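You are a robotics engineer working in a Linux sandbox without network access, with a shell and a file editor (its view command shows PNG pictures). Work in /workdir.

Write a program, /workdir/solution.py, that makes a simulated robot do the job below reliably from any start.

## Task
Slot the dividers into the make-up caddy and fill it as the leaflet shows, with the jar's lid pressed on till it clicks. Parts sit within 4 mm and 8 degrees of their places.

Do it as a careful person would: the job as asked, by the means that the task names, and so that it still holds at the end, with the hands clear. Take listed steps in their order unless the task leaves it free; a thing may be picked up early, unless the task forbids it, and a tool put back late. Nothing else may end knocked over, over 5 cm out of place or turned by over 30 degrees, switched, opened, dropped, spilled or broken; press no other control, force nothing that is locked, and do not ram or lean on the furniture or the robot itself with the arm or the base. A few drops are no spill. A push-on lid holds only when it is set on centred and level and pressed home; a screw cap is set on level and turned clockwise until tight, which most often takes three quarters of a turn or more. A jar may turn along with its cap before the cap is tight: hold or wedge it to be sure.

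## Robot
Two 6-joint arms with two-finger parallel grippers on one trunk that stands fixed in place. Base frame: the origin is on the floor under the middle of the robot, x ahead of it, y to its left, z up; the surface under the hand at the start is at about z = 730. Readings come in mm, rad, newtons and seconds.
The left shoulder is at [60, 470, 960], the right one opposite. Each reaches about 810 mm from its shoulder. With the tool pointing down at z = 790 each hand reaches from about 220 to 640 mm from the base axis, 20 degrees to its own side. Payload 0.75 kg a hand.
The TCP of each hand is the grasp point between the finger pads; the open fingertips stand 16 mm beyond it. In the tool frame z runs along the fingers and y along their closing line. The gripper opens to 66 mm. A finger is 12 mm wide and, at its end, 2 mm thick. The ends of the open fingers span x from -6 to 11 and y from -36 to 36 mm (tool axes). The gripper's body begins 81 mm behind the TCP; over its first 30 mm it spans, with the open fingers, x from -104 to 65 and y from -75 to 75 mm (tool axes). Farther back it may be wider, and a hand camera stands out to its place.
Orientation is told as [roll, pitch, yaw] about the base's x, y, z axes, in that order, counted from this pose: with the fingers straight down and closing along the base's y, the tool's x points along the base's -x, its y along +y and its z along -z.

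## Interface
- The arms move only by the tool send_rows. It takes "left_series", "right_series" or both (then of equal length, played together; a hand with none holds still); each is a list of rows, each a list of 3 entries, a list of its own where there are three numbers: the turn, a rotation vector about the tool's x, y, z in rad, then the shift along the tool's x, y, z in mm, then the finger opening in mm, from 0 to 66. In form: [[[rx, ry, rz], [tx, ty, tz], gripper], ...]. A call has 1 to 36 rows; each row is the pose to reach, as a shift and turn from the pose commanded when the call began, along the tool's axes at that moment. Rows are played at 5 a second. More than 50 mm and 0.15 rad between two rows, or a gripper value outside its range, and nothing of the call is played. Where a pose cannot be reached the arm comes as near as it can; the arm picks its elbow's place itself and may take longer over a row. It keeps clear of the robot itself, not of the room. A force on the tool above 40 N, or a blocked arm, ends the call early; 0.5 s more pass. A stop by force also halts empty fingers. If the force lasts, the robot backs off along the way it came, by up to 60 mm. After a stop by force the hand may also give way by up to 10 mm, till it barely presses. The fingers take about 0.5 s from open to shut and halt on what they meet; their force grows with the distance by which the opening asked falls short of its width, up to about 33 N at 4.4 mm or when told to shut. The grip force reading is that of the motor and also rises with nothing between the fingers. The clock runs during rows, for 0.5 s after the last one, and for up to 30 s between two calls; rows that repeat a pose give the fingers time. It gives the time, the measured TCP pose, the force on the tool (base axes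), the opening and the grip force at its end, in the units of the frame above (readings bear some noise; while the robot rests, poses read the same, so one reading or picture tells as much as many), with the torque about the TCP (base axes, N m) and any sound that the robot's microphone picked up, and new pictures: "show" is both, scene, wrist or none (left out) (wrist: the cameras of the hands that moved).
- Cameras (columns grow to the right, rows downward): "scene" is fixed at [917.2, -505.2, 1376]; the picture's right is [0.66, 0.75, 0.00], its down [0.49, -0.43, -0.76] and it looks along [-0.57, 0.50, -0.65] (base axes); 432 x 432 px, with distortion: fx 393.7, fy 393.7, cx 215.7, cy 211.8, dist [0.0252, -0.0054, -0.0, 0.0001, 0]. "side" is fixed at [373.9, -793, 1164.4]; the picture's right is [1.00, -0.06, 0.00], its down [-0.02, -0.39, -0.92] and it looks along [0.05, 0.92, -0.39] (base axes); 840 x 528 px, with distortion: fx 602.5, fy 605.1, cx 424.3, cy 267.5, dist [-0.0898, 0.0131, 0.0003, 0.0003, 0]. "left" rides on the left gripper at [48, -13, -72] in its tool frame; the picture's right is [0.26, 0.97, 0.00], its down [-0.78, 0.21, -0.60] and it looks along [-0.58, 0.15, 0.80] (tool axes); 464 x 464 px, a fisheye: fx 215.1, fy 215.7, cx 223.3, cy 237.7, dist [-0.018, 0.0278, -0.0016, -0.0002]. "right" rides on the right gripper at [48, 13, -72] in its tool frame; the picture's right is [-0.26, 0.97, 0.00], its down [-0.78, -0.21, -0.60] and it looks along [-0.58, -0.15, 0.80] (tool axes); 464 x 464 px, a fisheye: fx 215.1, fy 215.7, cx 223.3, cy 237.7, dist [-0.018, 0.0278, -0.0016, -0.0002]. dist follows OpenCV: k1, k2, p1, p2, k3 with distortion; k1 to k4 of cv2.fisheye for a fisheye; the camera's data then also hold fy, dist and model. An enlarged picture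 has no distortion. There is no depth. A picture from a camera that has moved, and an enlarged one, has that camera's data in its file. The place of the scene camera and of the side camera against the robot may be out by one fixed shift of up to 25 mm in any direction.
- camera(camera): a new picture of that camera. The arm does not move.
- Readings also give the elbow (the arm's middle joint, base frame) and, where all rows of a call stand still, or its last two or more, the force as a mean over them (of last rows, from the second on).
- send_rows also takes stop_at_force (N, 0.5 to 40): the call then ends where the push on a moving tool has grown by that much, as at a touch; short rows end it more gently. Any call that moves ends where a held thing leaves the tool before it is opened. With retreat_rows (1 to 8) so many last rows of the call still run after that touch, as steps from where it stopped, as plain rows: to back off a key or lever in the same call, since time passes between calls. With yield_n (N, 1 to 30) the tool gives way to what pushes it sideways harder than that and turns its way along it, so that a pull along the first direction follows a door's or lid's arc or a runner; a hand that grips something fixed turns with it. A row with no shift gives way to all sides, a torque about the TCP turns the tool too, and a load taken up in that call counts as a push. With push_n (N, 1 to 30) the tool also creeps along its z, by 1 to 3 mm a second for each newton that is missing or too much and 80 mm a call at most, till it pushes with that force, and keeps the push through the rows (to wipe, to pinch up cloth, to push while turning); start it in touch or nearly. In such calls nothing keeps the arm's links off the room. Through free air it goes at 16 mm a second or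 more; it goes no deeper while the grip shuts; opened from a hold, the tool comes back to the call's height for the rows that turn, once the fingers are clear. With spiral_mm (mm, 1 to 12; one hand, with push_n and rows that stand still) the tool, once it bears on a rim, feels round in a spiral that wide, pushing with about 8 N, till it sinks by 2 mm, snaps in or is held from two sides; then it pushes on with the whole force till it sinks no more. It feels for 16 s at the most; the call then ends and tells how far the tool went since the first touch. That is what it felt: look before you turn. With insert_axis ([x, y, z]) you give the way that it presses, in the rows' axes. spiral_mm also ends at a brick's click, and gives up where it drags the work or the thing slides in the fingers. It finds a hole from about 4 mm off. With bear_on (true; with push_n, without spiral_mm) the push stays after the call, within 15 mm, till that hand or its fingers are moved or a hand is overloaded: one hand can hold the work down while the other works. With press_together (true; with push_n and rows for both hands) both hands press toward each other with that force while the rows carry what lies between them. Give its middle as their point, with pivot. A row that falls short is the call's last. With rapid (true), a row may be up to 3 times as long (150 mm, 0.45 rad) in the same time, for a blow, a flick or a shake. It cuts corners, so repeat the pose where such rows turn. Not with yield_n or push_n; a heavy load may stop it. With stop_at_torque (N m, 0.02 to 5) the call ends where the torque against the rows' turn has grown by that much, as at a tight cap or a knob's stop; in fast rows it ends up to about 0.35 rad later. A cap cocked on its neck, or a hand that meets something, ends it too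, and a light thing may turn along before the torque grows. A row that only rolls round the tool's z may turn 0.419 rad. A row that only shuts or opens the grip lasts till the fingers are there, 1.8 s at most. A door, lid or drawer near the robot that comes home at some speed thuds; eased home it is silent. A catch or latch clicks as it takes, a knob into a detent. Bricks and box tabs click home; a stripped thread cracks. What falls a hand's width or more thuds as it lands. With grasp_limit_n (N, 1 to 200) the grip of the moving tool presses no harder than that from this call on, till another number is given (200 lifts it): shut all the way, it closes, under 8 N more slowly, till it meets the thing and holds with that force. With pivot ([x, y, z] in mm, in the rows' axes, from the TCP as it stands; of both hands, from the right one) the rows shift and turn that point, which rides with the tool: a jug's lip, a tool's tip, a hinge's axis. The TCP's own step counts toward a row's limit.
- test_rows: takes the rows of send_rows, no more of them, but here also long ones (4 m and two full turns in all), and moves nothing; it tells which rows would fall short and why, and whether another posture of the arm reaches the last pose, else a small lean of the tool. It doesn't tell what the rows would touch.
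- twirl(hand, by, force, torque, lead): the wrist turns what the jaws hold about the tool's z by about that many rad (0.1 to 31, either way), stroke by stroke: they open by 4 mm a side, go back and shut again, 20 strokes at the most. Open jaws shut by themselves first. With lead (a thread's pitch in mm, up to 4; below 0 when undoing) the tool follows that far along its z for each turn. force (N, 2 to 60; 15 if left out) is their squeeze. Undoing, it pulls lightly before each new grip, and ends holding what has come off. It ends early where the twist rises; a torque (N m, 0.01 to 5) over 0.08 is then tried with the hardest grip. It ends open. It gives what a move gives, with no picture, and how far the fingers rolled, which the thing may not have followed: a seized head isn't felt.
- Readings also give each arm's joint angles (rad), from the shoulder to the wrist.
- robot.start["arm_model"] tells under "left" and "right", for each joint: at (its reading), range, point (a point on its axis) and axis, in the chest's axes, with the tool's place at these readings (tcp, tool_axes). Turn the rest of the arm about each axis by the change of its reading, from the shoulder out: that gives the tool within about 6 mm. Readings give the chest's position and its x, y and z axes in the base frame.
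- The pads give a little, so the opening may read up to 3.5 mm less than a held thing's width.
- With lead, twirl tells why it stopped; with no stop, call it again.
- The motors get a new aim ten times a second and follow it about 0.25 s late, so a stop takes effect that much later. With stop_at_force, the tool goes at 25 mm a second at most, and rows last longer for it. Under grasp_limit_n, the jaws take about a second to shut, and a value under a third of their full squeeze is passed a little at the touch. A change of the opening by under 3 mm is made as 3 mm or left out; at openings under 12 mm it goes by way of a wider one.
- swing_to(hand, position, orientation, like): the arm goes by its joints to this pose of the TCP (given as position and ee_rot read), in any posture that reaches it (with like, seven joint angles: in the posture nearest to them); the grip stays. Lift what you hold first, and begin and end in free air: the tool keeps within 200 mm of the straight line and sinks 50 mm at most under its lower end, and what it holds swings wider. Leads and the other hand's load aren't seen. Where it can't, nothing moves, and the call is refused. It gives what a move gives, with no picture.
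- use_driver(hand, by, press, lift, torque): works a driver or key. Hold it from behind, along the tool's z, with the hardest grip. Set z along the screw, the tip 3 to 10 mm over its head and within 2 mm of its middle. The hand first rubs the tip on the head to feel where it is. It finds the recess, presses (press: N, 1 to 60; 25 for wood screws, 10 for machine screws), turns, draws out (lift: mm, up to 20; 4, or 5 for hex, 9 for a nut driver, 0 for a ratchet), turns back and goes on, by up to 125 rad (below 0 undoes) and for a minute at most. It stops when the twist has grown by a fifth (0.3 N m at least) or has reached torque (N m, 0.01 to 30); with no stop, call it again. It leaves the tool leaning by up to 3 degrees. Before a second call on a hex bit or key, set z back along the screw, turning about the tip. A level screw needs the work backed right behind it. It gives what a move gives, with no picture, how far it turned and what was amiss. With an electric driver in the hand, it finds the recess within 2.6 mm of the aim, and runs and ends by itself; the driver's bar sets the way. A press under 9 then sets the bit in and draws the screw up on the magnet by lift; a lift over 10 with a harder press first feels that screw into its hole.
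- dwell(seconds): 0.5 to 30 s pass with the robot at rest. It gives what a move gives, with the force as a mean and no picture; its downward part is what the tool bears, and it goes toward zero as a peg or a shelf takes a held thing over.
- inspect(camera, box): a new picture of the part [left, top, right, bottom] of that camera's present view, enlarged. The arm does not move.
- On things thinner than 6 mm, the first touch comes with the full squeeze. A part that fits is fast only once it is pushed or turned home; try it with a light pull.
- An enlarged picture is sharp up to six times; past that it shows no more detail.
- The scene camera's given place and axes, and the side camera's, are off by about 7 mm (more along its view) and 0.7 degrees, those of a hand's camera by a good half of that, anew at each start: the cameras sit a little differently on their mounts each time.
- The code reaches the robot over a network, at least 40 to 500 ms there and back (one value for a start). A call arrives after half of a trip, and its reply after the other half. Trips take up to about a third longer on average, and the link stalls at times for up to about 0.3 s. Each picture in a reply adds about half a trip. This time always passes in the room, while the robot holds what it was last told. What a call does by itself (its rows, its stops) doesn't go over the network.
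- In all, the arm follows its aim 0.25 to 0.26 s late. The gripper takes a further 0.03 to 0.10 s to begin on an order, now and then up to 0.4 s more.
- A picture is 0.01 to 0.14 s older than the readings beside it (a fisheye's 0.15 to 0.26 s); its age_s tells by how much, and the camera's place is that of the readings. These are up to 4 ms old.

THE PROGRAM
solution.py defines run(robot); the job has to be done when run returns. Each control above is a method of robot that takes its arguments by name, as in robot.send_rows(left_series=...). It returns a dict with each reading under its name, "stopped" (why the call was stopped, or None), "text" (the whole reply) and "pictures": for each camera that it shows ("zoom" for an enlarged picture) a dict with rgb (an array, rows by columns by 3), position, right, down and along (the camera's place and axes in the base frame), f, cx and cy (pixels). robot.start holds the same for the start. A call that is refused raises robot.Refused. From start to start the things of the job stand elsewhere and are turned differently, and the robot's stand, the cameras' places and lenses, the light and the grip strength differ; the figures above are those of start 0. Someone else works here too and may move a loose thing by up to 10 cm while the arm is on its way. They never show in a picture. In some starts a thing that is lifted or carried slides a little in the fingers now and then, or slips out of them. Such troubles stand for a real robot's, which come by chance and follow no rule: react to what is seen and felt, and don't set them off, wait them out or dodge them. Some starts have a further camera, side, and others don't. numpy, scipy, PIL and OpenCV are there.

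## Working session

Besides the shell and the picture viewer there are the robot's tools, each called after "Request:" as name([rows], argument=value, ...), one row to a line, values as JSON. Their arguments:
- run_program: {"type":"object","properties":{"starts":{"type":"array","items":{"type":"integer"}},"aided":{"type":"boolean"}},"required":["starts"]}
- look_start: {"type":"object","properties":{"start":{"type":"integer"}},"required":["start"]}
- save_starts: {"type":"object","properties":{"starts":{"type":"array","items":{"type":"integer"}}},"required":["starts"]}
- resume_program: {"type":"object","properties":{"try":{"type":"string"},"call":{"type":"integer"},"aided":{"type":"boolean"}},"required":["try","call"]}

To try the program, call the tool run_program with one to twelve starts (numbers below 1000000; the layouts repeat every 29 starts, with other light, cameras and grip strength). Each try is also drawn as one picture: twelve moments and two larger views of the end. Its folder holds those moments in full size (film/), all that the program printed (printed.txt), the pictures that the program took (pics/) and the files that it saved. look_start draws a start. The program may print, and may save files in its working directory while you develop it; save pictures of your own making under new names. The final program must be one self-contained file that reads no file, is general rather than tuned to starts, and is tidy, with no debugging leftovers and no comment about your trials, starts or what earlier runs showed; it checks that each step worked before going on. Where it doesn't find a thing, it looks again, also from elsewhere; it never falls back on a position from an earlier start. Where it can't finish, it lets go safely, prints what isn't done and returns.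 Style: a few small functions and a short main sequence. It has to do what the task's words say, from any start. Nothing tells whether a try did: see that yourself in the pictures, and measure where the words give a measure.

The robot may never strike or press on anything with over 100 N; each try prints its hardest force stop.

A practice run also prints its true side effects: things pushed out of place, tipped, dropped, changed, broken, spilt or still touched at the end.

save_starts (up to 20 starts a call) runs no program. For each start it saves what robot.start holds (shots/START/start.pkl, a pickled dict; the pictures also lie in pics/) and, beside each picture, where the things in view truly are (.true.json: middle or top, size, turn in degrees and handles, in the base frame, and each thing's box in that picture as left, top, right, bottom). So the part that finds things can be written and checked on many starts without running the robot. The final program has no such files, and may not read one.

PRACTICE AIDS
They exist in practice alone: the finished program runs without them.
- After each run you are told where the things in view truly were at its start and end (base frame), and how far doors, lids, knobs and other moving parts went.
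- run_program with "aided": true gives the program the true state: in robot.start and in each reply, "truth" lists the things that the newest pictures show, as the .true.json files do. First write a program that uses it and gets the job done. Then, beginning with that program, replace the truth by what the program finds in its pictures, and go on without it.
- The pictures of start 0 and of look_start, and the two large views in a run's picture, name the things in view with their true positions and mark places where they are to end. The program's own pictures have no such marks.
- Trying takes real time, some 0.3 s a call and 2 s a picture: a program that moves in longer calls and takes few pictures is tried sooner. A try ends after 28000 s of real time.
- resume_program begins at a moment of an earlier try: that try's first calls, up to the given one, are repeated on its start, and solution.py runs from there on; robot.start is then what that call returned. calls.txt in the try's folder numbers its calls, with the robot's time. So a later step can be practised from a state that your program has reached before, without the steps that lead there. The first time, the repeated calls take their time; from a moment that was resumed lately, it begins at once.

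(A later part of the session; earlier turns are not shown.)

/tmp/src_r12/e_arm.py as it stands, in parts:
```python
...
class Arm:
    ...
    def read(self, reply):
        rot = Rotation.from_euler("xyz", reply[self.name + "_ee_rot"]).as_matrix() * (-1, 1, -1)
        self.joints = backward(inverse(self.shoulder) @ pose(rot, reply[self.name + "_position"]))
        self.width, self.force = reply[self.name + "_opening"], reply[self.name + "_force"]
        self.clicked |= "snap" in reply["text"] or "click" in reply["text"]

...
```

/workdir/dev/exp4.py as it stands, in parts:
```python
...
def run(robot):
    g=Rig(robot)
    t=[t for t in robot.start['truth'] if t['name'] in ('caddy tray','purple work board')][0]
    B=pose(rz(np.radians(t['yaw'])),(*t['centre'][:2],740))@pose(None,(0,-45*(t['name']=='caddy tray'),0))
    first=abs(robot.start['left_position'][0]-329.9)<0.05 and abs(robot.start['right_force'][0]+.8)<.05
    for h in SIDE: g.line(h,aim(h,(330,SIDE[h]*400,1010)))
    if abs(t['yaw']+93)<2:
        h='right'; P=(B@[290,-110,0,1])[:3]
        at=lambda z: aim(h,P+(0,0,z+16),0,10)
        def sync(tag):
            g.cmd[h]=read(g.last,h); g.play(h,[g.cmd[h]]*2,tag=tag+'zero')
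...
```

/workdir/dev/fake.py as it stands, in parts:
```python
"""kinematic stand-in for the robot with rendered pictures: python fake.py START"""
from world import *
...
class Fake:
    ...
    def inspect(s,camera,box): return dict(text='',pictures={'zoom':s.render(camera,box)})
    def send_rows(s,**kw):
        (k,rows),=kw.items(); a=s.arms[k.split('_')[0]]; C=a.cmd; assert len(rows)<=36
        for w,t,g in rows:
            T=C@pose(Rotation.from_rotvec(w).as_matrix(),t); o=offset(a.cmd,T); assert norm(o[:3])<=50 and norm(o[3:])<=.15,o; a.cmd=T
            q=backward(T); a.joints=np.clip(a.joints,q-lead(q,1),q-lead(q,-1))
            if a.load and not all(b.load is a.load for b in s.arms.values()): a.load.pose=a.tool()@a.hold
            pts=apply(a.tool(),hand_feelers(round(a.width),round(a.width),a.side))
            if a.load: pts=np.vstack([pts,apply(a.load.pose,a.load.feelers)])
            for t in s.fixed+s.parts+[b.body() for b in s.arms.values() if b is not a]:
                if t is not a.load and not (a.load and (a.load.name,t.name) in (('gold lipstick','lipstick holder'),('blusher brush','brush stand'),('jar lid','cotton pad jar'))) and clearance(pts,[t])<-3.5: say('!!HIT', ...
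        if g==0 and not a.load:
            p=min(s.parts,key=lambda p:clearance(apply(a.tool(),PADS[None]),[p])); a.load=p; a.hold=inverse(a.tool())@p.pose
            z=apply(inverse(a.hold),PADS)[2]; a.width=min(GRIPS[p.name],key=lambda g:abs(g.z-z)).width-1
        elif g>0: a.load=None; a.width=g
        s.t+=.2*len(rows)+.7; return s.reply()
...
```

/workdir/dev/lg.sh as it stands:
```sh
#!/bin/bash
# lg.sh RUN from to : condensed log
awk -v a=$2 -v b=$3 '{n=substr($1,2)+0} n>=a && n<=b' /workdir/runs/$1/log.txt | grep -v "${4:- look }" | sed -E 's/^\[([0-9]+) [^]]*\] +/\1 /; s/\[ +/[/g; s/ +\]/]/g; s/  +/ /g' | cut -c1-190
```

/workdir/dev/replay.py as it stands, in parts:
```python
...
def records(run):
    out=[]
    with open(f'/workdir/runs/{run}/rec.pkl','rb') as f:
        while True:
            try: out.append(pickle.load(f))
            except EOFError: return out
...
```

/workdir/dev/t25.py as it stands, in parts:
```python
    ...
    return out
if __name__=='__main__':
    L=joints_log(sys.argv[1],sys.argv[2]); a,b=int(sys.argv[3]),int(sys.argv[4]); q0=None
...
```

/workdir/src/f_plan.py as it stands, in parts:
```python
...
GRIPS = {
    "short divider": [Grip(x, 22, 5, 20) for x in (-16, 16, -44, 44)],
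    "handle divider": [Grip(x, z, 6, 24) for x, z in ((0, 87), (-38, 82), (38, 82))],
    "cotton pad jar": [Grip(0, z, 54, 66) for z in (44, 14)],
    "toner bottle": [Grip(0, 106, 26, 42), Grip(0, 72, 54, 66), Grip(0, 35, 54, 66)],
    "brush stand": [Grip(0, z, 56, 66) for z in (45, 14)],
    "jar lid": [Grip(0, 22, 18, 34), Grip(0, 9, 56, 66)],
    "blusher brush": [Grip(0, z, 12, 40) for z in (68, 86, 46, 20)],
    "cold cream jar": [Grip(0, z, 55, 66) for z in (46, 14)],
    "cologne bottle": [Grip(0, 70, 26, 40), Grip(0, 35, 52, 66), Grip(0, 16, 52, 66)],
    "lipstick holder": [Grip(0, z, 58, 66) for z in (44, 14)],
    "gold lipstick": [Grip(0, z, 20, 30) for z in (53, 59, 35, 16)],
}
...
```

```bash
cd /workdir/dev && cat > ev.py <<'E'
"""python ev.py RUN... : end errors (tray frame) and things that moved while another part was being handled"""
import sys,pickle,re,numpy as np
def recs(run):
    out=[]
    with open(f'/workdir/runs/{run}/rec.pkl','rb') as f:
        while True:
            try: n,k,d=pickle.load(f); d['pictures']=list(d['pictures']); out.append((n,k,d))
            except EOFError: return out
GO={'short divider':[(38,0),(-38,0)],'handle divider':[(0,0)],'toner bottle':[(0,35.5)],'cotton pad jar':[(76,35.5)],'jar lid':[(76,35.5)],'brush stand':[(-76,35.5)],'blusher brush':[(-76,35.5)],'cold cream jar':[(76,-35.5)],'cologne bottle':[(0,-35.5)],'lipstick holder':[(-76,-35.5)],'gold lipstick':[(-76+a,-35.5+b) for a in(-14.5,14.5) for b in(-14.5,14.5)]}
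Z={'short divider':764,'handle divider':794,'lipstick holder':772,'gold lipstick':807,'brush stand':774,'blusher brush':827,'cotton pad jar':775,'toner bottle':805,'cologne bottle':788,'cold cream jar':775,'jar lid':812}
if __name__=='__main__':
  for run in sys.argv[1:]:
    R=recs(run); last={}; tray0=None
    moves=[(int(m[1]),m[2]) for m in re.finditer(r'^\[(\d+) .*MOVE (.*) to',open(f'/workdir/runs/{run}/log.txt').read(),re.M)]
    ev=[]
    for i,(n,k,d) in enumerate(R):
        if n=='send_rows': continue
        cur=([m for c,m in moves if c<i] or [''])[-1]; now={}
        for t in d.get('truth',[]): now.setdefault(t['name'],[]).append(t)
        for name,ts in now.items():
            if name in last and name!=cur and len(ts)<=len(last[name]):
                for t in ts:
                    dd=min(np.linalg.norm(np.subtract(t['centre'],o['centre'])) for o in last[name])
                    if dd>3.5: ev.append(f'{i}:{name} {dd:.0f}mm (during {cur[:8]})')
            if len(ts)>=len(last.get(name,[])): last[name]=ts
        tray0=tray0 or last.get('caddy tray')
    tr=last['caddy tray'][0]; c=complex(*tr['centre'][:2]); r=np.exp(1j*np.radians(tr['yaw'])); s=''
    for name,gs in GO.items():
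        for t in last.get(name,[]):
            p=(complex(*t['centre'][:2])-c)/r; e=min((p-complex(*g) for g in gs),key=abs); dz=t['centre'][2]-Z[name]
            s+=f" {name.split()[-1][:3]}{abs(e):.1f}"+(f'z{dz:+.0f}' if dz else '')+(f"t{t['tilt']:.0f}" if t['tilt'] else '')
    print(run,'tray moved %.0f'%np.linalg.norm(np.subtract(tr['centre'],tray0[0]['centre'])),'|',s); print('    ',*ev)
E
python ev.py $(cd ../runs; ls -d 013_*)
```

```text
013_start0 tray moved 3 |  div0.7 div0.3 div0.0 bot2.8 jar1.2 lid1.2 sta0.9 bru0.3 jar1.3 bot0.9 hol1.8 lip2.8 lip2.0 lip1.8 lip1.9
    
013_start1 tray moved 5 |  div1.1 div0.2 div1.4 bot0.7 jar3.7 lid3.7 sta3.0 bru2.5 jar0.5 bot0.8 hol3.0 lip4.1 lip4.2 lip3.8 lip3.8
     115:short divider 5mm (during handle d) 115:short divider 4mm (during handle d) 115:caddy tray 4mm (during handle d) 134:short divider 4mm (during handle d) 134:caddy tray 4mm (during handle d) 138:short divider 28mm (during handle d) 138:short divider 21mm (during handle d) 138:caddy tray 24mm (during handle d) 145:short divider 11mm (during handle d) 145:short divider 11mm (during handle d) 145:caddy tray 12mm (during handle d) 149:short divider 18mm (during handle d) 149:short divider 9mm (during handle d) 149:caddy tray 13mm (during handle d) 484:cotton pad jar 4mm (during jar lid) 773:lipstick holder 4mm (during gold lip)
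013_start11 tray moved 5 |  div0.7 div0.9 div0.0 bot2.0 jar1.5 lid1.5 sta1.1 bru1.2 jar2.1 bot1.0 hol1.9 lip2.8 lip1.1 lip2.5 lip2.3
    
013_start17 tray moved 2 |  div0.0 div0.0 div0.0 bot1.1 jar2.1 lid2.1 sta1.5 bru1.1 jar2.5 bot0.5 hol0.5 lip2.1 lip0.5 lip1.1 lip0.5
    
013_start2 tray moved 1 |  div0.5 div1.1 div0.0 bot2.0 jar1.1 lid1.1 sta0.6 bru1.3 jar1.8 bot1.0 hol1.8 lip3.0 lip2.5 lip2.1 lip1.4
     51:caddy tray 4mm (during short di) 361:brush stand 4mm (during blusher )
013_start20 tray moved 1 |  div0.1 div0.1 div1.0 bot1.9 jar1.1 lid1.1 sta2.5 bru1.5 jar0.9 bot1.3 hol1.8 lip2.6 lip1.8 lip2.1 lip2.3
     615:lipstick holder 5mm (during gold lip)
013_start22 tray moved 1 |  div0.4 div0.7 div1.0 bot1.7 jar1.9 lid1.9 sta2.7 bru1.8 jar0.7 bot0.8 hol1.1 lip1.4 lip1.4 lip1.2 lip1.8
    
013_start3 tray moved 4 |  div0.2 div0.2 div1.0 bot0.4 jar0.8 lid0.8 sta0.5 bru0.5 jar0.7 bot1.5 hol1.2 lip206.6z-32 lip241.0z-32 lip380.4z-32 lip102.2z-32
     92:caddy tray 4mm (during short di)
013_start4 tray moved 1 |  div1.0 div1.3 div0.0 bot1.7 jar2.4 lid2.4 sta1.3 bru316.6z-77t87 jar193.8z-6 bot429.7z-16 hol241.6z-8t13 lip177.3z-32 lip207.0z-32 lip190.9z-32 lip174.4z-32
     262:cotton pad jar 4mm (during jar lid)
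013_start5 tray moved 4 |  div1.0 div0.2 div0.0 bot1.0 jar2.1 lid2.1 sta1.4 bru1.2 jar0.3 bot1.3 hol0.8 lip0.6 lip0.5 lip1.4 lip0.4
    
013_start6 tray moved 0 |  div1.0 div1.3 div1.0 bot1.7 jar2.1 lid2.1 sta1.9 bru1.1 jar1.7 bot0.7 hol2.4 lip2.2 lip1.5 lip1.9 lip2.2
    
013_start7 tray moved 3 |  div0.5 div1.2 div1.0t1 bot2.0 jar1.6 lid1.6 sta1.1 bru0.5 jar207.7z-6 bot273.4z-6 hol1.6 lip313.8z-67t90 lip74.2z-32 lip230.8z-32 lip186.9z-32
    
```

```bash
cd /workdir && for r in runs/013_*; do echo "== $r"; grep -E "TROUBLE|ENTER False|HOME False|PLAN" $r/log.txt | sed -E 's/^\[([0-9]+) [^]]*\] +/\1 /' | cut -c1-110 | head -14 | tr '\n' ';'; echo; done
```

```text
== runs/013_start0
19 PLAN short short handl toner pad stand lid blush holde cream colog gold gold gold gold  short:5.7 short:3.7;42 ENTER False;157 ENTER False;594 PLAN ;
== runs/013_start1
19 PLAN short short handl toner pad stand lid blush holde cream colog gold gold gold gold  short:3.0 short:2.6;116 ENTER False;135 ENTER False;150 ENTER False;172 ENTER False;194 ENTER False;206 ENTER False;207 TROUBLE the handle divider does not go into its place;249 ENTER False;338 TROUBLE the brush stand is not where it was;360 PLAN stand lid blush holde cream colog gold gold gold gold  stand:3.0 lid:1.9 blush:5.1 holde:3.6 cream:2.;402 TROUBLE the brush stand has not stayed in its place;425 PLAN stand lid blush holde cream colog gold gold gold gold  stand:5.0 lid:1.9 blush:4.9 holde:3.6 cream:2.;774 ENTER False;
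== runs/013_start11
55 PLAN short short handl toner pad stand lid blush holde cream colog gold gold gold gold  short:6.6 short:4.1;132 ENTER False;298 TROUBLE the jar lid is not where it was;321 PLAN lid blush holde cream colog gold gold gold gold  lid:2.1 blush:2.1 holde:4.6 cream:2.0 colog:1.7 gold;642 PLAN ;
== runs/013_start17
19 PLAN short short handl toner pad stand lid blush holde cream colog gold gold gold gold  short:6.5 short:3.5;54 ENTER False;600 PLAN ;
== runs/013_start2
19 PLAN short short handl toner pad stand lid blush holde cream colog gold gold gold gold  short:4.0 short:2.8;82 ENTER False;310 TROUBLE stopped in row 9 (right hand): the force on the tool passed its limit at 40 N (the readings are fr;665 PLAN cream  cream:2.6;717 PLAN ;
== runs/013_start20
19 PLAN short short handl toner pad stand lid blush holde cream colog gold gold gold gold  short:5.0 short:2.6;45 ENTER False;55 ENTER False;560 ENTER False;573 ENTER False;583 ENTER False;595 ENTER False;685 PLAN ;
== runs/013_start22
19 PLAN short short handl toner pad stand lid blush holde cream colog gold gold gold gold  short:6.8 short:4.0;148 ENTER False;622 PLAN ;
== runs/013_start3
19 PLAN gold^ gold^ short short handl toner pad stand lid blush holde cream colog gold gold gold gold  short:2;93 ENTER False;401 TROUBLE the cold cream jar is not where it was;424 PLAN gold^ gold^ cream colog gold gold gold gold  cream:2.1 colog:1.9 gold:inf gold^:inf gold:2.5 gold^:1.;474 TROUBLE the cold cream jar is not where it was;497 PLAN gold^ gold^ cream colog gold gold gold gold  cream:2.2 colog:1.9 gold:inf gold^:inf gold:1.6 gold^:2.;551 TROUBLE the cold cream jar is not where it was;574 PLAN gold^ gold^ cream colog gold gold gold gold  cream:2.1 colog:1.9 gold:inf gold^:inf gold:2.9 gold^:2.;698 TROUBLE no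 hand can get at the gold lipstick;721 PLAN gold^ gold^ gold gold gold gold  gold:inf gold^:inf gold:1.4 gold^:1.4 gold:inf gold^:1.3 gold:inf go;775 TROUBLE no hand can get at the gold lipstick;798 PLAN gold^ gold^ gold gold gold gold  gold:inf gold^:inf gold:2.7 gold^:1.5 gold:inf gold^:1.4 gold:inf go;845 TROUBLE no hand can get at the gold lipstick;868 PLAN gold^ gold^ gold gold gold gold  gold:inf gold^:inf gold:1.5 gold^:1.4 gold:inf gold^:1.6 gold:inf go;
== runs/013_start4
19 PLAN short short handl toner pad stand lid blush holde cream colog gold gold gold gold  short:2.4 short:2.4;291 TROUBLE stopped in row 9 (right hand): the force on the tool passed its limit at 40 N (the readings are fr;351 PLAN blush holde cream colog gold gold gold gold  holde:5.1 cream:2.4 colog:4.8 gold:1.4 gold:1.6 gold:2.2;351 TROUBLE the blusher brush or its place is not to be seen;409 PLAN blush holde cream colog gold gold gold gold  holde:4.9 cream:2.4 colog:4.7 gold:1.4 gold:1.6 gold:2.2;409 TROUBLE the blusher brush or its place is not to be seen;467 PLAN blush holde cream colog gold gold gold gold  holde:5.0 cream:2.4 colog:4.7 gold:1.4 gold:1.6 gold:2.2;467 TROUBLE the blusher brush or its place is not to be seen;525 PLAN blush holde cream colog gold gold gold gold  holde:4.9 cream:2.4 colog:4.5 gold:1.4 gold:1.6 gold:2.2;525 TROUBLE the blusher brush or its place is not to be seen;583 PLAN blush holde cream colog gold gold gold gold  holde:5.1 cream:2.4 colog:4.4 gold:1.4 gold:1.6 gold:2.2;583 TROUBLE the blusher brush or its place is not to be seen;641 PLAN blush holde cream colog gold gold gold gold  holde:4.8 cream:2.4 colog:4.4 gold:1.4 gold:1.6 gold:2.2;641 TROUBLE the blusher brush or its place is not to be seen;
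== runs/013_start5
19 PLAN short short handl toner pad stand lid blush holde cream colog gold gold gold gold  short:6.7 short:3.9;245 TROUBLE the brush stand has not stayed in its place;268 PLAN stand lid blush holde cream colog gold gold gold gold  stand:5.6 lid:1.9 blush:2.7 holde:4.2 cream:1.;296 TROUBLE the brush stand has not stayed in its place;319 PLAN stand lid blush holde cream colog gold gold gold gold  stand:5.9 lid:1.9 blush:2.8 holde:4.3 cream:1.;695 PLAN ;
== runs/013_start6
19 PLAN short short handl toner pad stand lid blush holde cream colog gold gold gold gold  short:3.4 short:2.7;43 ENTER False;583 PLAN ;
== runs/013_start7
19 PLAN short short handl toner pad stand lid blush holde cream colog gold gold gold gold  short:7.6 short:9.2;169 ENTER False;407 TROUBLE the cold cream jar is not where it was;430 PLAN cream colog gold gold gold gold  cream:2.0 colog:1.8 gold:2.1 gold:2.7 gold:3.7 gold:14.7 gold^:12.9 ;432 TROUBLE the cold cream jar is not where it was;455 PLAN cream colog gold gold gold gold  cream:2.0 colog:1.8 gold:2.1 gold:2.7 gold:3.7 gold:12.9 gold^:11.0 ;457 TROUBLE the cold cream jar is not where it was;480 PLAN cream colog gold gold gold gold  cream:2.0 colog:1.8 gold:2.2 gold:2.7 gold:3.8 gold:14.5 gold^:12.7 ;482 TROUBLE the cold cream jar is not where it was;505 PLAN cream colog gold gold gold gold  cream:2.0 colog:1.8 gold:2.2 gold:2.7 gold:3.7 gold:14.4 gold^:12.6 ;507 TROUBLE the cold cream jar is not where it was;530 PLAN cream colog gold gold gold gold  cream:2.0 colog:1.8 gold:2.1 gold:2.7 gold:3.7 gold:13.6 gold^:11.7 ;532 TROUBLE the cold cream jar is not where it was;555 PLAN cream colog gold gold gold gold  cream:2.0 colog:1.8 gold:2.1 gold:2.7 gold:3.7 gold:13.4 gold^:11.5 ;
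```

```bash
cd /workdir && dev/lg.sh 013_start7 404 408 zzz; dev/lg.sh 013_start3 398 402 zzz; dev/lg.sh 013_start11 292 299 zzz; dev/lg.sh 013_start1 333 339 zzz; cat dev/ov.py
```

```text
404 look r zoom 0.86/681 [-0.1 -0. 0.1][0. -0. -0.] 
404 exam 0.99/348 0.99/275 [0. 0.2 -0.1][-0.2 -0. 0.] part at [-77. 11.8 6.2] tilt [-0.1 0.1] yaw -0.9
404 DONE lipstick holder in tray [-0.2 -1.3 0.] tray [-0.6 48.1]
404 MOVE cold cream jar to tray
404 grasp cold cream jar cost 2.0 right Grip(x=0, z=46, width=55, opening=66) lean 16
405 l 29r at [-452.6 -267.6 290.1] off [-1.7 0.9 0.1][-0.6 -0.6 0.] F [2.4 -1.1 -1.1] w 66.0
406 r 31r at [230.9 -133.1 97.3] off [2.4 -0.1 0.9][0.4 -0.5 0.] F [1.6 2.4 3.4] w 65.5
407 look r 0.72/453 [0.9 -1.1 -1.5][0.1 -0.1 0.3] cream 0.33/142 colog 0.91/122[2.1 -0.7 -0.] gold 0.87/29[-2.6 0.2 0.]
407 TROUBLE the cold cream jar is not where it was
408 l 3r at [-452.6 -267.6 290.1] off [-1.7 0.9 0.1][-0.6 -0.6 0.] F [2.1 -0.6 -0.8] w 66.0
398 look r zoom 0.93/709 [-0.2 -0.1 -0.1][0. -0. -0.] 
398 exam 0.95/271 0.99/393 [-0.1 -0.2 0.1][-0.2 0.1 -0.] part at [-78.2 7.3 6.4] tilt [-0.1 -0.] yaw 0.5
398 DONE lipstick holder in tray [0.7 0.2 -0.] tray [-3.1 43.]
398 MOVE cold cream jar to tray
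398 grasp cold cream jar cost 2.1 right Grip(x=0, z=46, width=55, opening=66) lean 16
399 l 20r at [-402.2 -7.5 290.2] off [1. -0.4 0.2][0.1 -0.3 0.] F [8.1 -2.1 1.3] w 66.0
400 r 18r at [23.2 -114.9 95.4] off [0.6 -0.4 -1.][-0. -0.1 0.7] F [0.3 1.8 3.7] w 65.8
401 look r 0.78/748 [-0.3 -0.5 0.3][0. 0. 0.] cream 0.35/142
401 TROUBLE the cold cream jar is not where it was
402 l 3r at [-402.7 -7.5 290.2] off [0.5 -0.4 0.2][0.1 -0.3 0.] F [7.3 -1.8 1.4] w 66.0
292 l 3r at [-74.2 81.7 61.5] off [0.7 0.6 1.7][0. -0.5 -0.2] F [-6.1 5.3 2.9] w 66.1
293 l 12r at [-73.9 85.1 136.8] off [1. 2.1 5.4][0.5 -0.1 -0.2] F [0.5 -1.2 -5.] w 66.1
294 look l 0.75/843 [0.2 0.2 0.2][0.1 -0.1 -0.] short 0.40/39 handl 0.53/106
295 look r zoom 0.72/565 [-0.1 0. 0.1][-0. -0. -0.] short 0.43/55
295 exam 0.72/145 0.71/169 [0.3 0.3 -0.4][0.1 -0.2 0.] part at [-71.4 81.9 6.1] tilt [-0.2 -0.2] yaw 1.0
295 DONE brush stand in tray [0.3 -0.7 0.] tray [4.8 48.2]
295 MOVE jar lid to cotton pad jar
295 grasp jar lid cost 1.8 right Grip(x=0, z=22, width=18, opening=34) lean 0
296 l 26r at [-517. -145. 291.5] off [-2.3 1.2 1.5][0.6 -0.7 -0.1] F [2. -0.1 0.] w 66.1
297 r 16r at [278.8 10.5 59.9] off [3.7 -2.7 -2.1][-0.7 -0.4 -0.2] F [0.4 2. 4.] w 33.9
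298 look r 0.60/378 [-0.4 -0.1 -0.3][-0. 0. -0.] lid 0.00/118 colog 0.89/191[-1.8 -0.1 -0.1]
298 TROUBLE the jar lid is not where it was
299 l 3r at [-517. -145. 291.6] off [-2.3 1.2 1.6][0.6 -0.7 -0.1] F [2. -1.3 -1.7] w 66.1
333 r 10r at [83.7 86.2 110.] off [0.9 2.7 -0.4][0. -0. -0.1] F [-2.2 -0.6 -5.7] w 66.0
334 look r 0.78/1134 [-0. 0. 0.3][0. 0.1 -0.] stand 0.97/33[1.1 0.6 -0.] holde 0.67/95[1.1 -0.8 -0.] pad 0.56/212
335 look l zoom 0.72/524 [-0.1 -0.2 0.][0. 0. -0.] short 0.38/67 pad 0.79/261[-0.6 -1.4 -0.]
335 exam 0.58/211 0.77/259 [-0.5 -0.5 -0.9][-0.5 -0.1 0.] part at [79.4 83.6 5.9] tilt [0.3 0.4] yaw -1.0
335 DONE cotton pad jar in tray [-0.9 1.4 -0.] tray [3.8 48.3]
335 MOVE brush stand to tray
335 grasp brush stand cost 3.0 left Grip(x=0, z=45, width=56, opening=66) lean 16
336 r 28r at [489.7 35.6 292.2] off [1.2 -1. 2.2][0.5 0.5 0.2] F [7.7 0.8 2.9] w 66.0
337 l 20r at [-189.4 124.8 87.8] off [2.3 -0.9 -7.6][-0.7 -0.2 -0.1] F [2.5 0. 3.2] w 66.0
338 look l 0.44/394 [0. 0. 0.][0. 0. 0.] handl 0.57/27 stand 0.03/167
338 TROUBLE the brush stand is not where it was
339 l 3r at [-189.7 124.8 87.1] off [2.1 -0.9 -8.3][-0.8 -0.2 -0.1] F [1.7 -0.5 2.9] w 66.0
import sys,cv2,numpy as np
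# ov.py run size cols call...
run,size,cols=sys.argv[1],int(sys.argv[2]),int(sys.argv[3]); ims=[]
for c in sys.argv[4:]:
    r=run
    if ':' in c: r,c=c.split(':')
    im=cv2.imread(f'/workdir/runs/{r}/ov/{c}.jpg'); im=cv2.resize(im,(size,size),interpolation=cv2.INTER_AREA); cv2.putText(im,c,(5,20),0,.7,(0,255,255),2); ims.append(im)
while len(ims)%cols: ims.append(ims[0]*0)
cv2.imwrite('/workdir/view/a.png',np.vstack([np.hstack(ims[i:i+cols]) for i in range(0,len(ims),cols)]))
```

```bash
cd /workdir && python dev/ov.py 013_start7 700 2 407 013_start3:401 013_start11:298 013_start1:338; cd dev; cat > tr.py <<'E'
"""python tr.py RUN name from to : true pose changes of a thing"""
from ev import *
R=recs(sys.argv[1]); last=None
for i in range(int(sys.argv[3]),min(len(R),int(sys.argv[4]))):
    now=[(t['centre'],t['yaw'],t['tilt']) for t in R[i][2].get('truth',[]) if sys.argv[2] in t['name']]
    if now and now!=last: print(i,R[i][0][:4],*now); last=now
E
python tr.py 013_start11 lid 0 322; python tr.py 013_start1 stand 0 345
```

```text
0 star ([347.0, -346.0, 753.0], -96.0, 0)
297 send ([406.0, -387.0, 753.0], -102.0, 0)
0 star ([554.0, 212.0, 768.0], -15.0, 0)
337 send ([554.0, 273.0, 768.0], -14.0, 0)
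```

View /workdir/view/a.png

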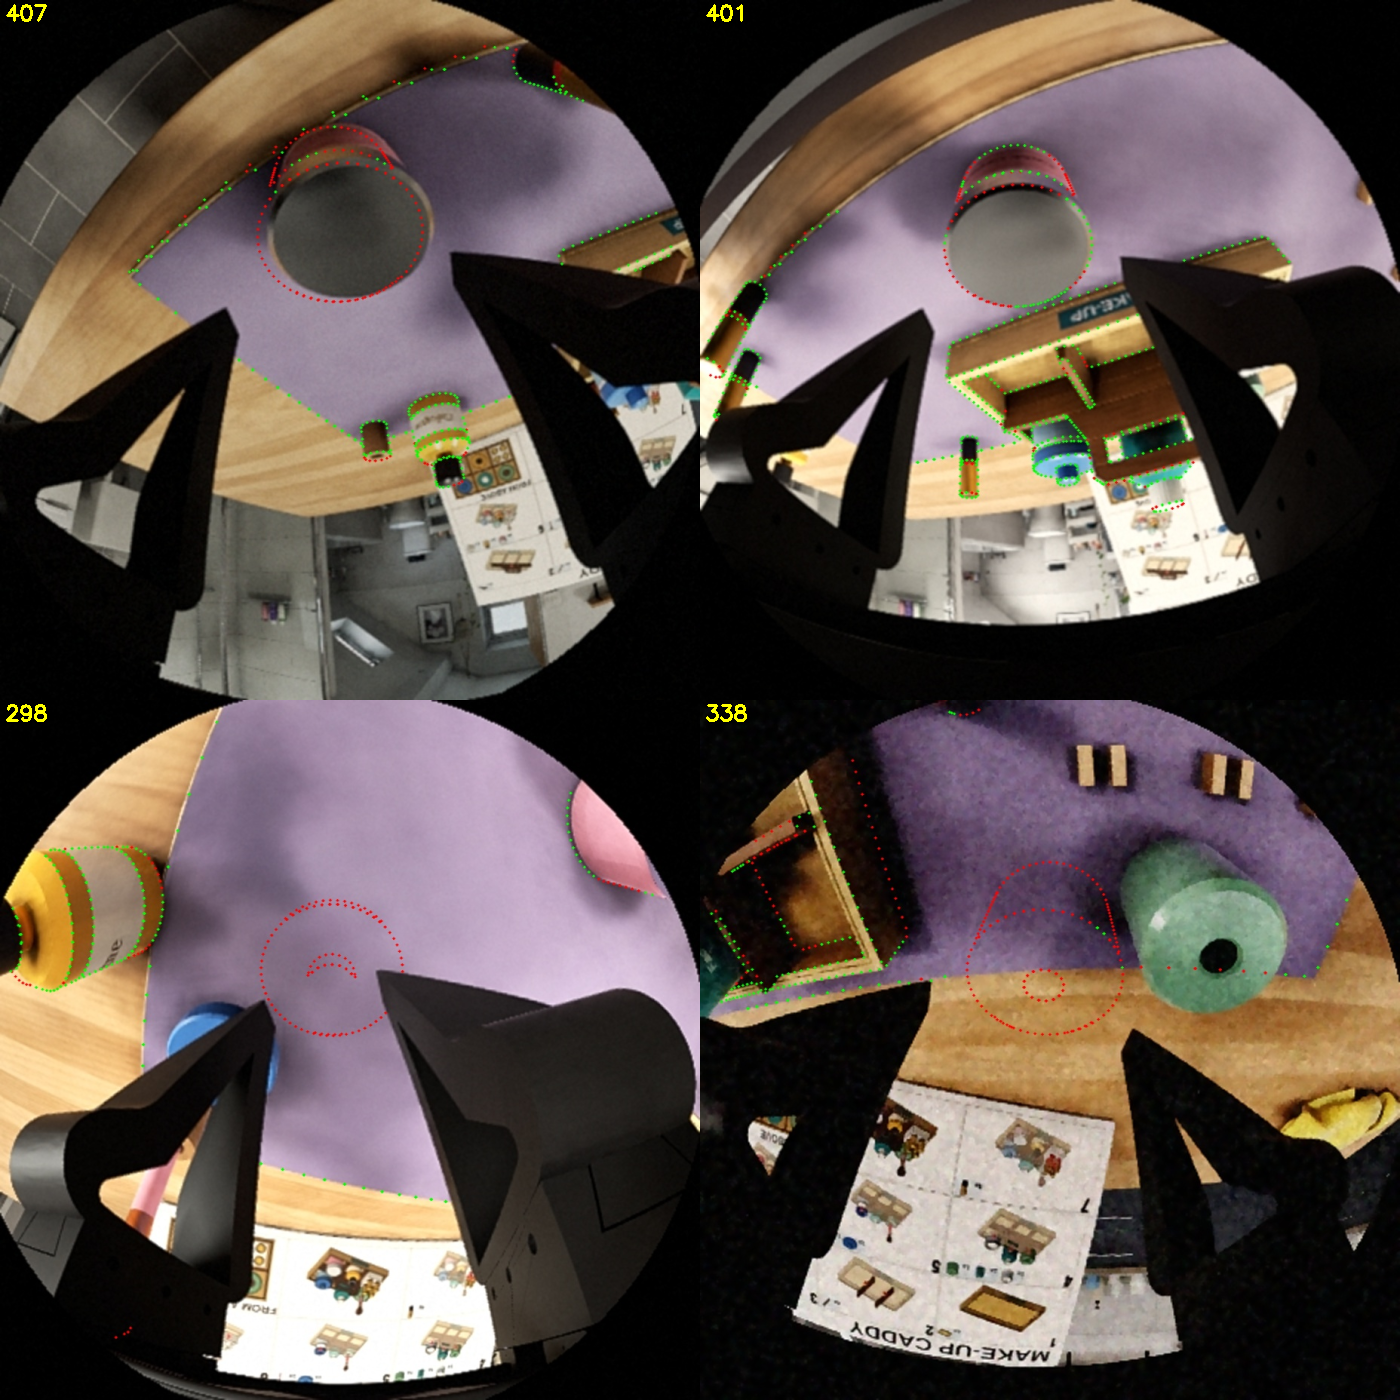

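```bash
cd /workdir && dev/lg.sh 013_start2 292 314 zzz; echo; dev/lg.sh 013_start4 274 296 zzz; cd dev; python tr.py 013_start4 blusher 270 300
```

```text
292 r 8r at [319.4 108.3 88.2] off [-0.7 1.4 0.5][0.1 0.1 -0.1] F [-8. -5.8 4.5] w 40.5
293 r 8r at [319.6 107.4 87.1] off [-0.5 0.6 -0.6][0.2 0.2 0.] F [-5.6 -3.2 3.5] w 40.5
294 r 3r at [319. 108.1 87.6] off [-1.2 1.3 -0.1][0.4 0.2 0.3] F [-3.4 -3.5 2.8] w 12.2
295 r 11r at [320.9 106.6 144.4] off [1.8 -1.5 -3.1][-0.6 -0. -0.1] F [2.1 1.4 -5.7] w 12.2
295 next air cost 5.8 [76.5 -59.8 152.5]
296 r 36r at [204. -33.5 114.] off [124.2 21.2 -126.][63.8 -45.1 86.1] F [10.2 8.3 -2.9] w 12.2
297 r 29r at [81.8 -55.1 239.1] off [2.1 -0.4 -0.9][-0.5 0.2 -0.2] F [-3.6 -3.2 -2.2] w 12.2
298 look r 0.86/421 [-0.9 -1.4 -0.3][0. -0.1 -0.] cream 0.82/56[0.7 1.2 -0.]
298 grasp blusher brush cost 7.5 left Grip(x=0, z=68, width=12, opening=40) lean -64
299 l 28r at [31.5 -52.4 213.7] off [-0.8 -0.9 -6.1][-0.6 0.4 0.] F [-3.8 2.6 2.8] w 40.0
300 look l 0.83/505 [-0.4 -0.1 -0.2][-0.2 -0.2 -0.3] holde 0.54/60
301 look r zoom 0.85/297 [-0.1 0.2 0.1][-0. 0. 0.] 
301 exam 0.72/112 0.58/141 [-1.8 -1.2 1.3][-0.6 1.3 -0.1] part at [75.6 -63.4 152.6] tilt [-3. 5.2] yaw 112.7
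302 l 8r at [43.8 -52.9 224.5] off [1.8 0.4 3.2][0.3 -0.2 0.2] F [-6.7 5.9 1.6] w 40.0
303 l 8r at [41.4 -53.9 221.5] off [-0.5 -0.6 0.2][0.3 -0.3 -0.2] F [-6.1 6.5 1.7] w 40.0
304 l 4r at [60.8 -56.6 220.3] off [-1. -0.8 -1.][-0. 0.1 -0.1] F [-6.1 6.9 2.1] w 40.0
305 look l 0.84/482 [-0.2 0.5 0.][-0.1 -0. -0.] short 0.50/17 holde 0.39/17
306 look r zoom 0.86/238 [-0.2 0. 0.1][0. -0. 0.] 
306 exam 0.78/116 0.70/141 [-0.3 0.5 0.1][0. 0.2 -0.] part at [75.1 -62.9 152.8] tilt [-2.7 5.2] yaw 112.7
307 l 3r at [61.1 -55.4 220.3] off [-0.6 -0. -1.1][-0. 0.1 -0.] F [-6.8 7.1 2.] w 14.0
308 r 3r at [80.7 -56.7 239.] off [2. -0.7 -0.8][-0.6 0.2 -0.2] F [-4.5 -3. -2.9] w 16.8
309 r 6r at [92.4 -71.8 243.] off [-18. -11.3 4.][-1.3 1.3 1.] F [9.4 28. -3.5] w 17.2
310 TROUBLE stopped in row 9 (right hand): the force on the tool passed its limit at 40 N (the readings are from after the stop) (hand on the other arm); the commanded pose is now the measur
311 r 3r at [100.4 -81.6 250.8] off [-6.8 -4.6 0.][-0.6 0.2 0.5] F [-7.2 -5.8 0.1] w 40.5 stops so far: 1, the hardest at 40 N
312 r 5r at [112.1 -86.7 250.9] off [-8.2 -2.5 0.1][-0.6 0.7 -0.1] F [8.1 8.6 -1.1] w 40.5 stops so far: 1, the hardest at 40 N
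313 l 3r at [77.3 -76.3 226.7] off [15.6 -21. 5.3][0.1 -1.1 -2.] F [2.2 -1.1 0.5] w 11.5 stops so far: 1, the hardest at 40 N
314 l 18r at [86.7 -100.9 358.5] off [9.4 -24.5 11.8][0.3 -1.5 -2.5] F [2.1 -2.5 -4.3] w 11.5 stops so far: 1, the hardest at 40 N

274 look r 0.85/224 [0.6 0.4 0.4][-0. 0.1 0.1] colog 0.92/47[0.9 -1.2 0.]
275 r 8r at [321.2 106.4 87.6] off [-0.8 0.8 -0.1][0.4 -0. -0.1] F [-8.7 -7.7 5.2] w 39.4
276 r 3r at [321. 106.7 87.8] off [-1.1 1.1 0.1][0.6 0.1 0.] F [-6.8 -6.2 3.5] w 12.4
277 r 11r at [323.2 105.7 145.2] off [2.2 -0.9 -2.6][-0. -0.2 -0.4] F [1.4 1.1 -5.3] w 12.4
277 next air cost 5.8 [158.1 -61.8 154.3]
278 r 36r at [290.6 -20. 109.1] off [120.6 25. -130.9][82.1 -26.1 93.5] F [-5.4 -3.2 -1.2] w 12.4
279 r 31r at [169.7 -44.2 239.5] off [-0.3 0.8 -0.5][-0.7 0.5 -0.] F [7. 4.3 -1.4] w 12.4
280 look r 0.86/599 [0.1 -1.9 -0.5][-0.1 -0.1 0.1] 
280 grasp blusher brush cost 7.6 left Grip(x=0, z=68, width=12, opening=40) lean -64
281 l 31r at [121.5 -57. 221.] off [1.6 0.3 -2.5][-0.1 -0. 0.1] F [-6.7 6.9 0.3] w 39.4
282 look l 0.85/368 [-0.5 -0.2 -0.1][-0.2 -0. -0.3] 
283 look r zoom 0.84/254 [-0. -0.2 0.2][0. 0. 0.] 
283 exam 0.73/132 0.58/135 [-1.2 -1.5 2.4][-1. 1. -0.1] part at [156.2 -65.9 156.] tilt [2.9 11.8] yaw 114.4
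284 l 7r at [128.4 -55.5 225.] off [-1.4 0.6 -0.4][0.2 0. -0.2] F [-7.2 7. 0.9] w 39.4
285 l 4r at [149.8 -53.7 224.2] off [0.2 -0.7 -0.7][0.2 0.1 -0.3] F [-7.2 7.5 1.] w 39.4
286 look l 0.80/335 [-0.2 -0.3 0.1][0. -0.1 -0.1] short 0.00/20
287 look r zoom 0.79/220 [-0. -0. 0.1][-0. -0. -0.] 
287 exam 0.68/128 0.64/132 [-0.5 -0. -0.1][-0.1 0.1 -0.] part at [155.7 -66.1 156.] tilt [3. 11.9] yaw 114.5
288 l 3r at [149.6 -53.1 224.2] off [0.1 0.1 -0.9][0.1 0.3 -0.] F [-6.1 7.7 1.1] w 13.9
289 r 3r at [170. -46.7 239.] off [-0.2 0.6 -0.6][-0.7 0.5 0.1] F [7.5 5.6 -0.7] w 17.1
290 r 6r at [181.2 -58.4 243.] off [-18.5 -16.3 4.8][-0.8 1. 1.4] F [10.8 27.5 -2.6] w 17.4
291 TROUBLE stopped in row 9 (right hand): the force on the tool passed its limit at 40 N (the readings are from after the stop) (hand on the other arm); the commanded pose is now the measur
292 r 3r at [187.9 -65.5 248.1] off [-0.3 0.6 0.1][-0.4 -0.1 -0.5] F [-8. -5.4 -1.3] w 21.1 stops so far: 1, the hardest at 40 N
293 r 7r at [194.3 -74.5 249.9] off [-23.2 -13.6 2.6][-2. 1.2 1.1] F [9.9 31. -5.1] w 21.1 stops so far: 1, the hardest at 40 N
294 l 3r at [175.1 -82.2 233.3] off [25.7 -29. 8.3][-2.2 -1.8 -2.] F [12.1 -14.3 -7.6] w 20.8 stops so far: 1, the hardest at 40 N
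295 l 3r at [167. -70.1 230.5] off [17.5 -16.9 5.5][-0.4 -0.9 -1.5] F [0.7 -1.1 -1.] w 40.3 heard: thud stops so far: 1, the hardest at 40 N
296 l 11r at [177.9 -87.5 300.7] off [10.9 -17.3 10.2][-0.8 -1.2 -1.4] F [-0.3 1.1 -5.9] w 40.3 stops so far: 1, the hardest at 40 N
270 send ([578.0, -150.0, 807.0], -87.0, 0)
276 send ([578.0, -149.0, 808.0], -86.0, 1)
277 send ([578.0, -151.0, 865.0], -87.0, 2)
278 send ([453.0, -117.0, 832.0], 125.0, 69)
279 send ([400.0, 4.0, 960.0], 27.0, 12)
281 send ([401.0, 4.0, 960.0], 27.0, 12)
288 send ([400.0, 4.0, 960.0], 27.0, 12)
289 send ([402.0, 3.0, 949.0], 25.0, 6)
290 send ([391.0, -10.0, 952.0], 27.0, 7)
291 send ([384.0, -20.0, 952.0], 30.0, 5)
292 send ([385.0, -21.0, 950.0], 30.0, 5)
293 send ([375.0, -29.0, 951.0], 31.0, 6)
295 send ([443.0, -60.0, 750.0], 54.0, 87)
```

```bash
cd /workdir && grep -h "grasp blush" runs/013_start{0,2,4,6}/log.txt | cut -c1-120;  python dev/ov.py 013_start4 600 3 286 287 280 013_start2:305 013_start2:306 013_start2:298; ls runs/013_start4/film
```

```text
[271 530s c83]  grasp blusher brush cost 6.7 right Grip(x=0, z=86, width=12, opening=40) lean -56
[282 562s c84]  grasp blusher brush cost 7.6 left Grip(x=0, z=68, width=12, opening=40) lean -64
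[284 561s c79]  grasp blusher brush cost 6.8 right Grip(x=0, z=86, width=12, opening=40) lean -64
[298 607s c80]  grasp blusher brush cost 7.5 left Grip(x=0, z=68, width=12, opening=40) lean -64
[267 590s c87]  grasp blusher brush cost 6.7 right Grip(x=0, z=86, width=12, opening=40) lean -64
[280 638s c88]  grasp blusher brush cost 7.6 left Grip(x=0, z=68, width=12, opening=40) lean -64
[263 469s c71]  grasp blusher brush cost 6.7 right Grip(x=0, z=86, width=12, opening=40) lean -56
[277 512s c73]  grasp blusher brush cost 6.0 left Grip(x=0, z=68, width=12, opening=40) lean 72
00_0s.png
01_83s.png
02_143s.png
03_208s.png
04_334s.png
05_526s.png
06_806s.png
07_1069s.png
08_1322s.png
09_1545s.png
10_1906s.png
11_2315s.png
```

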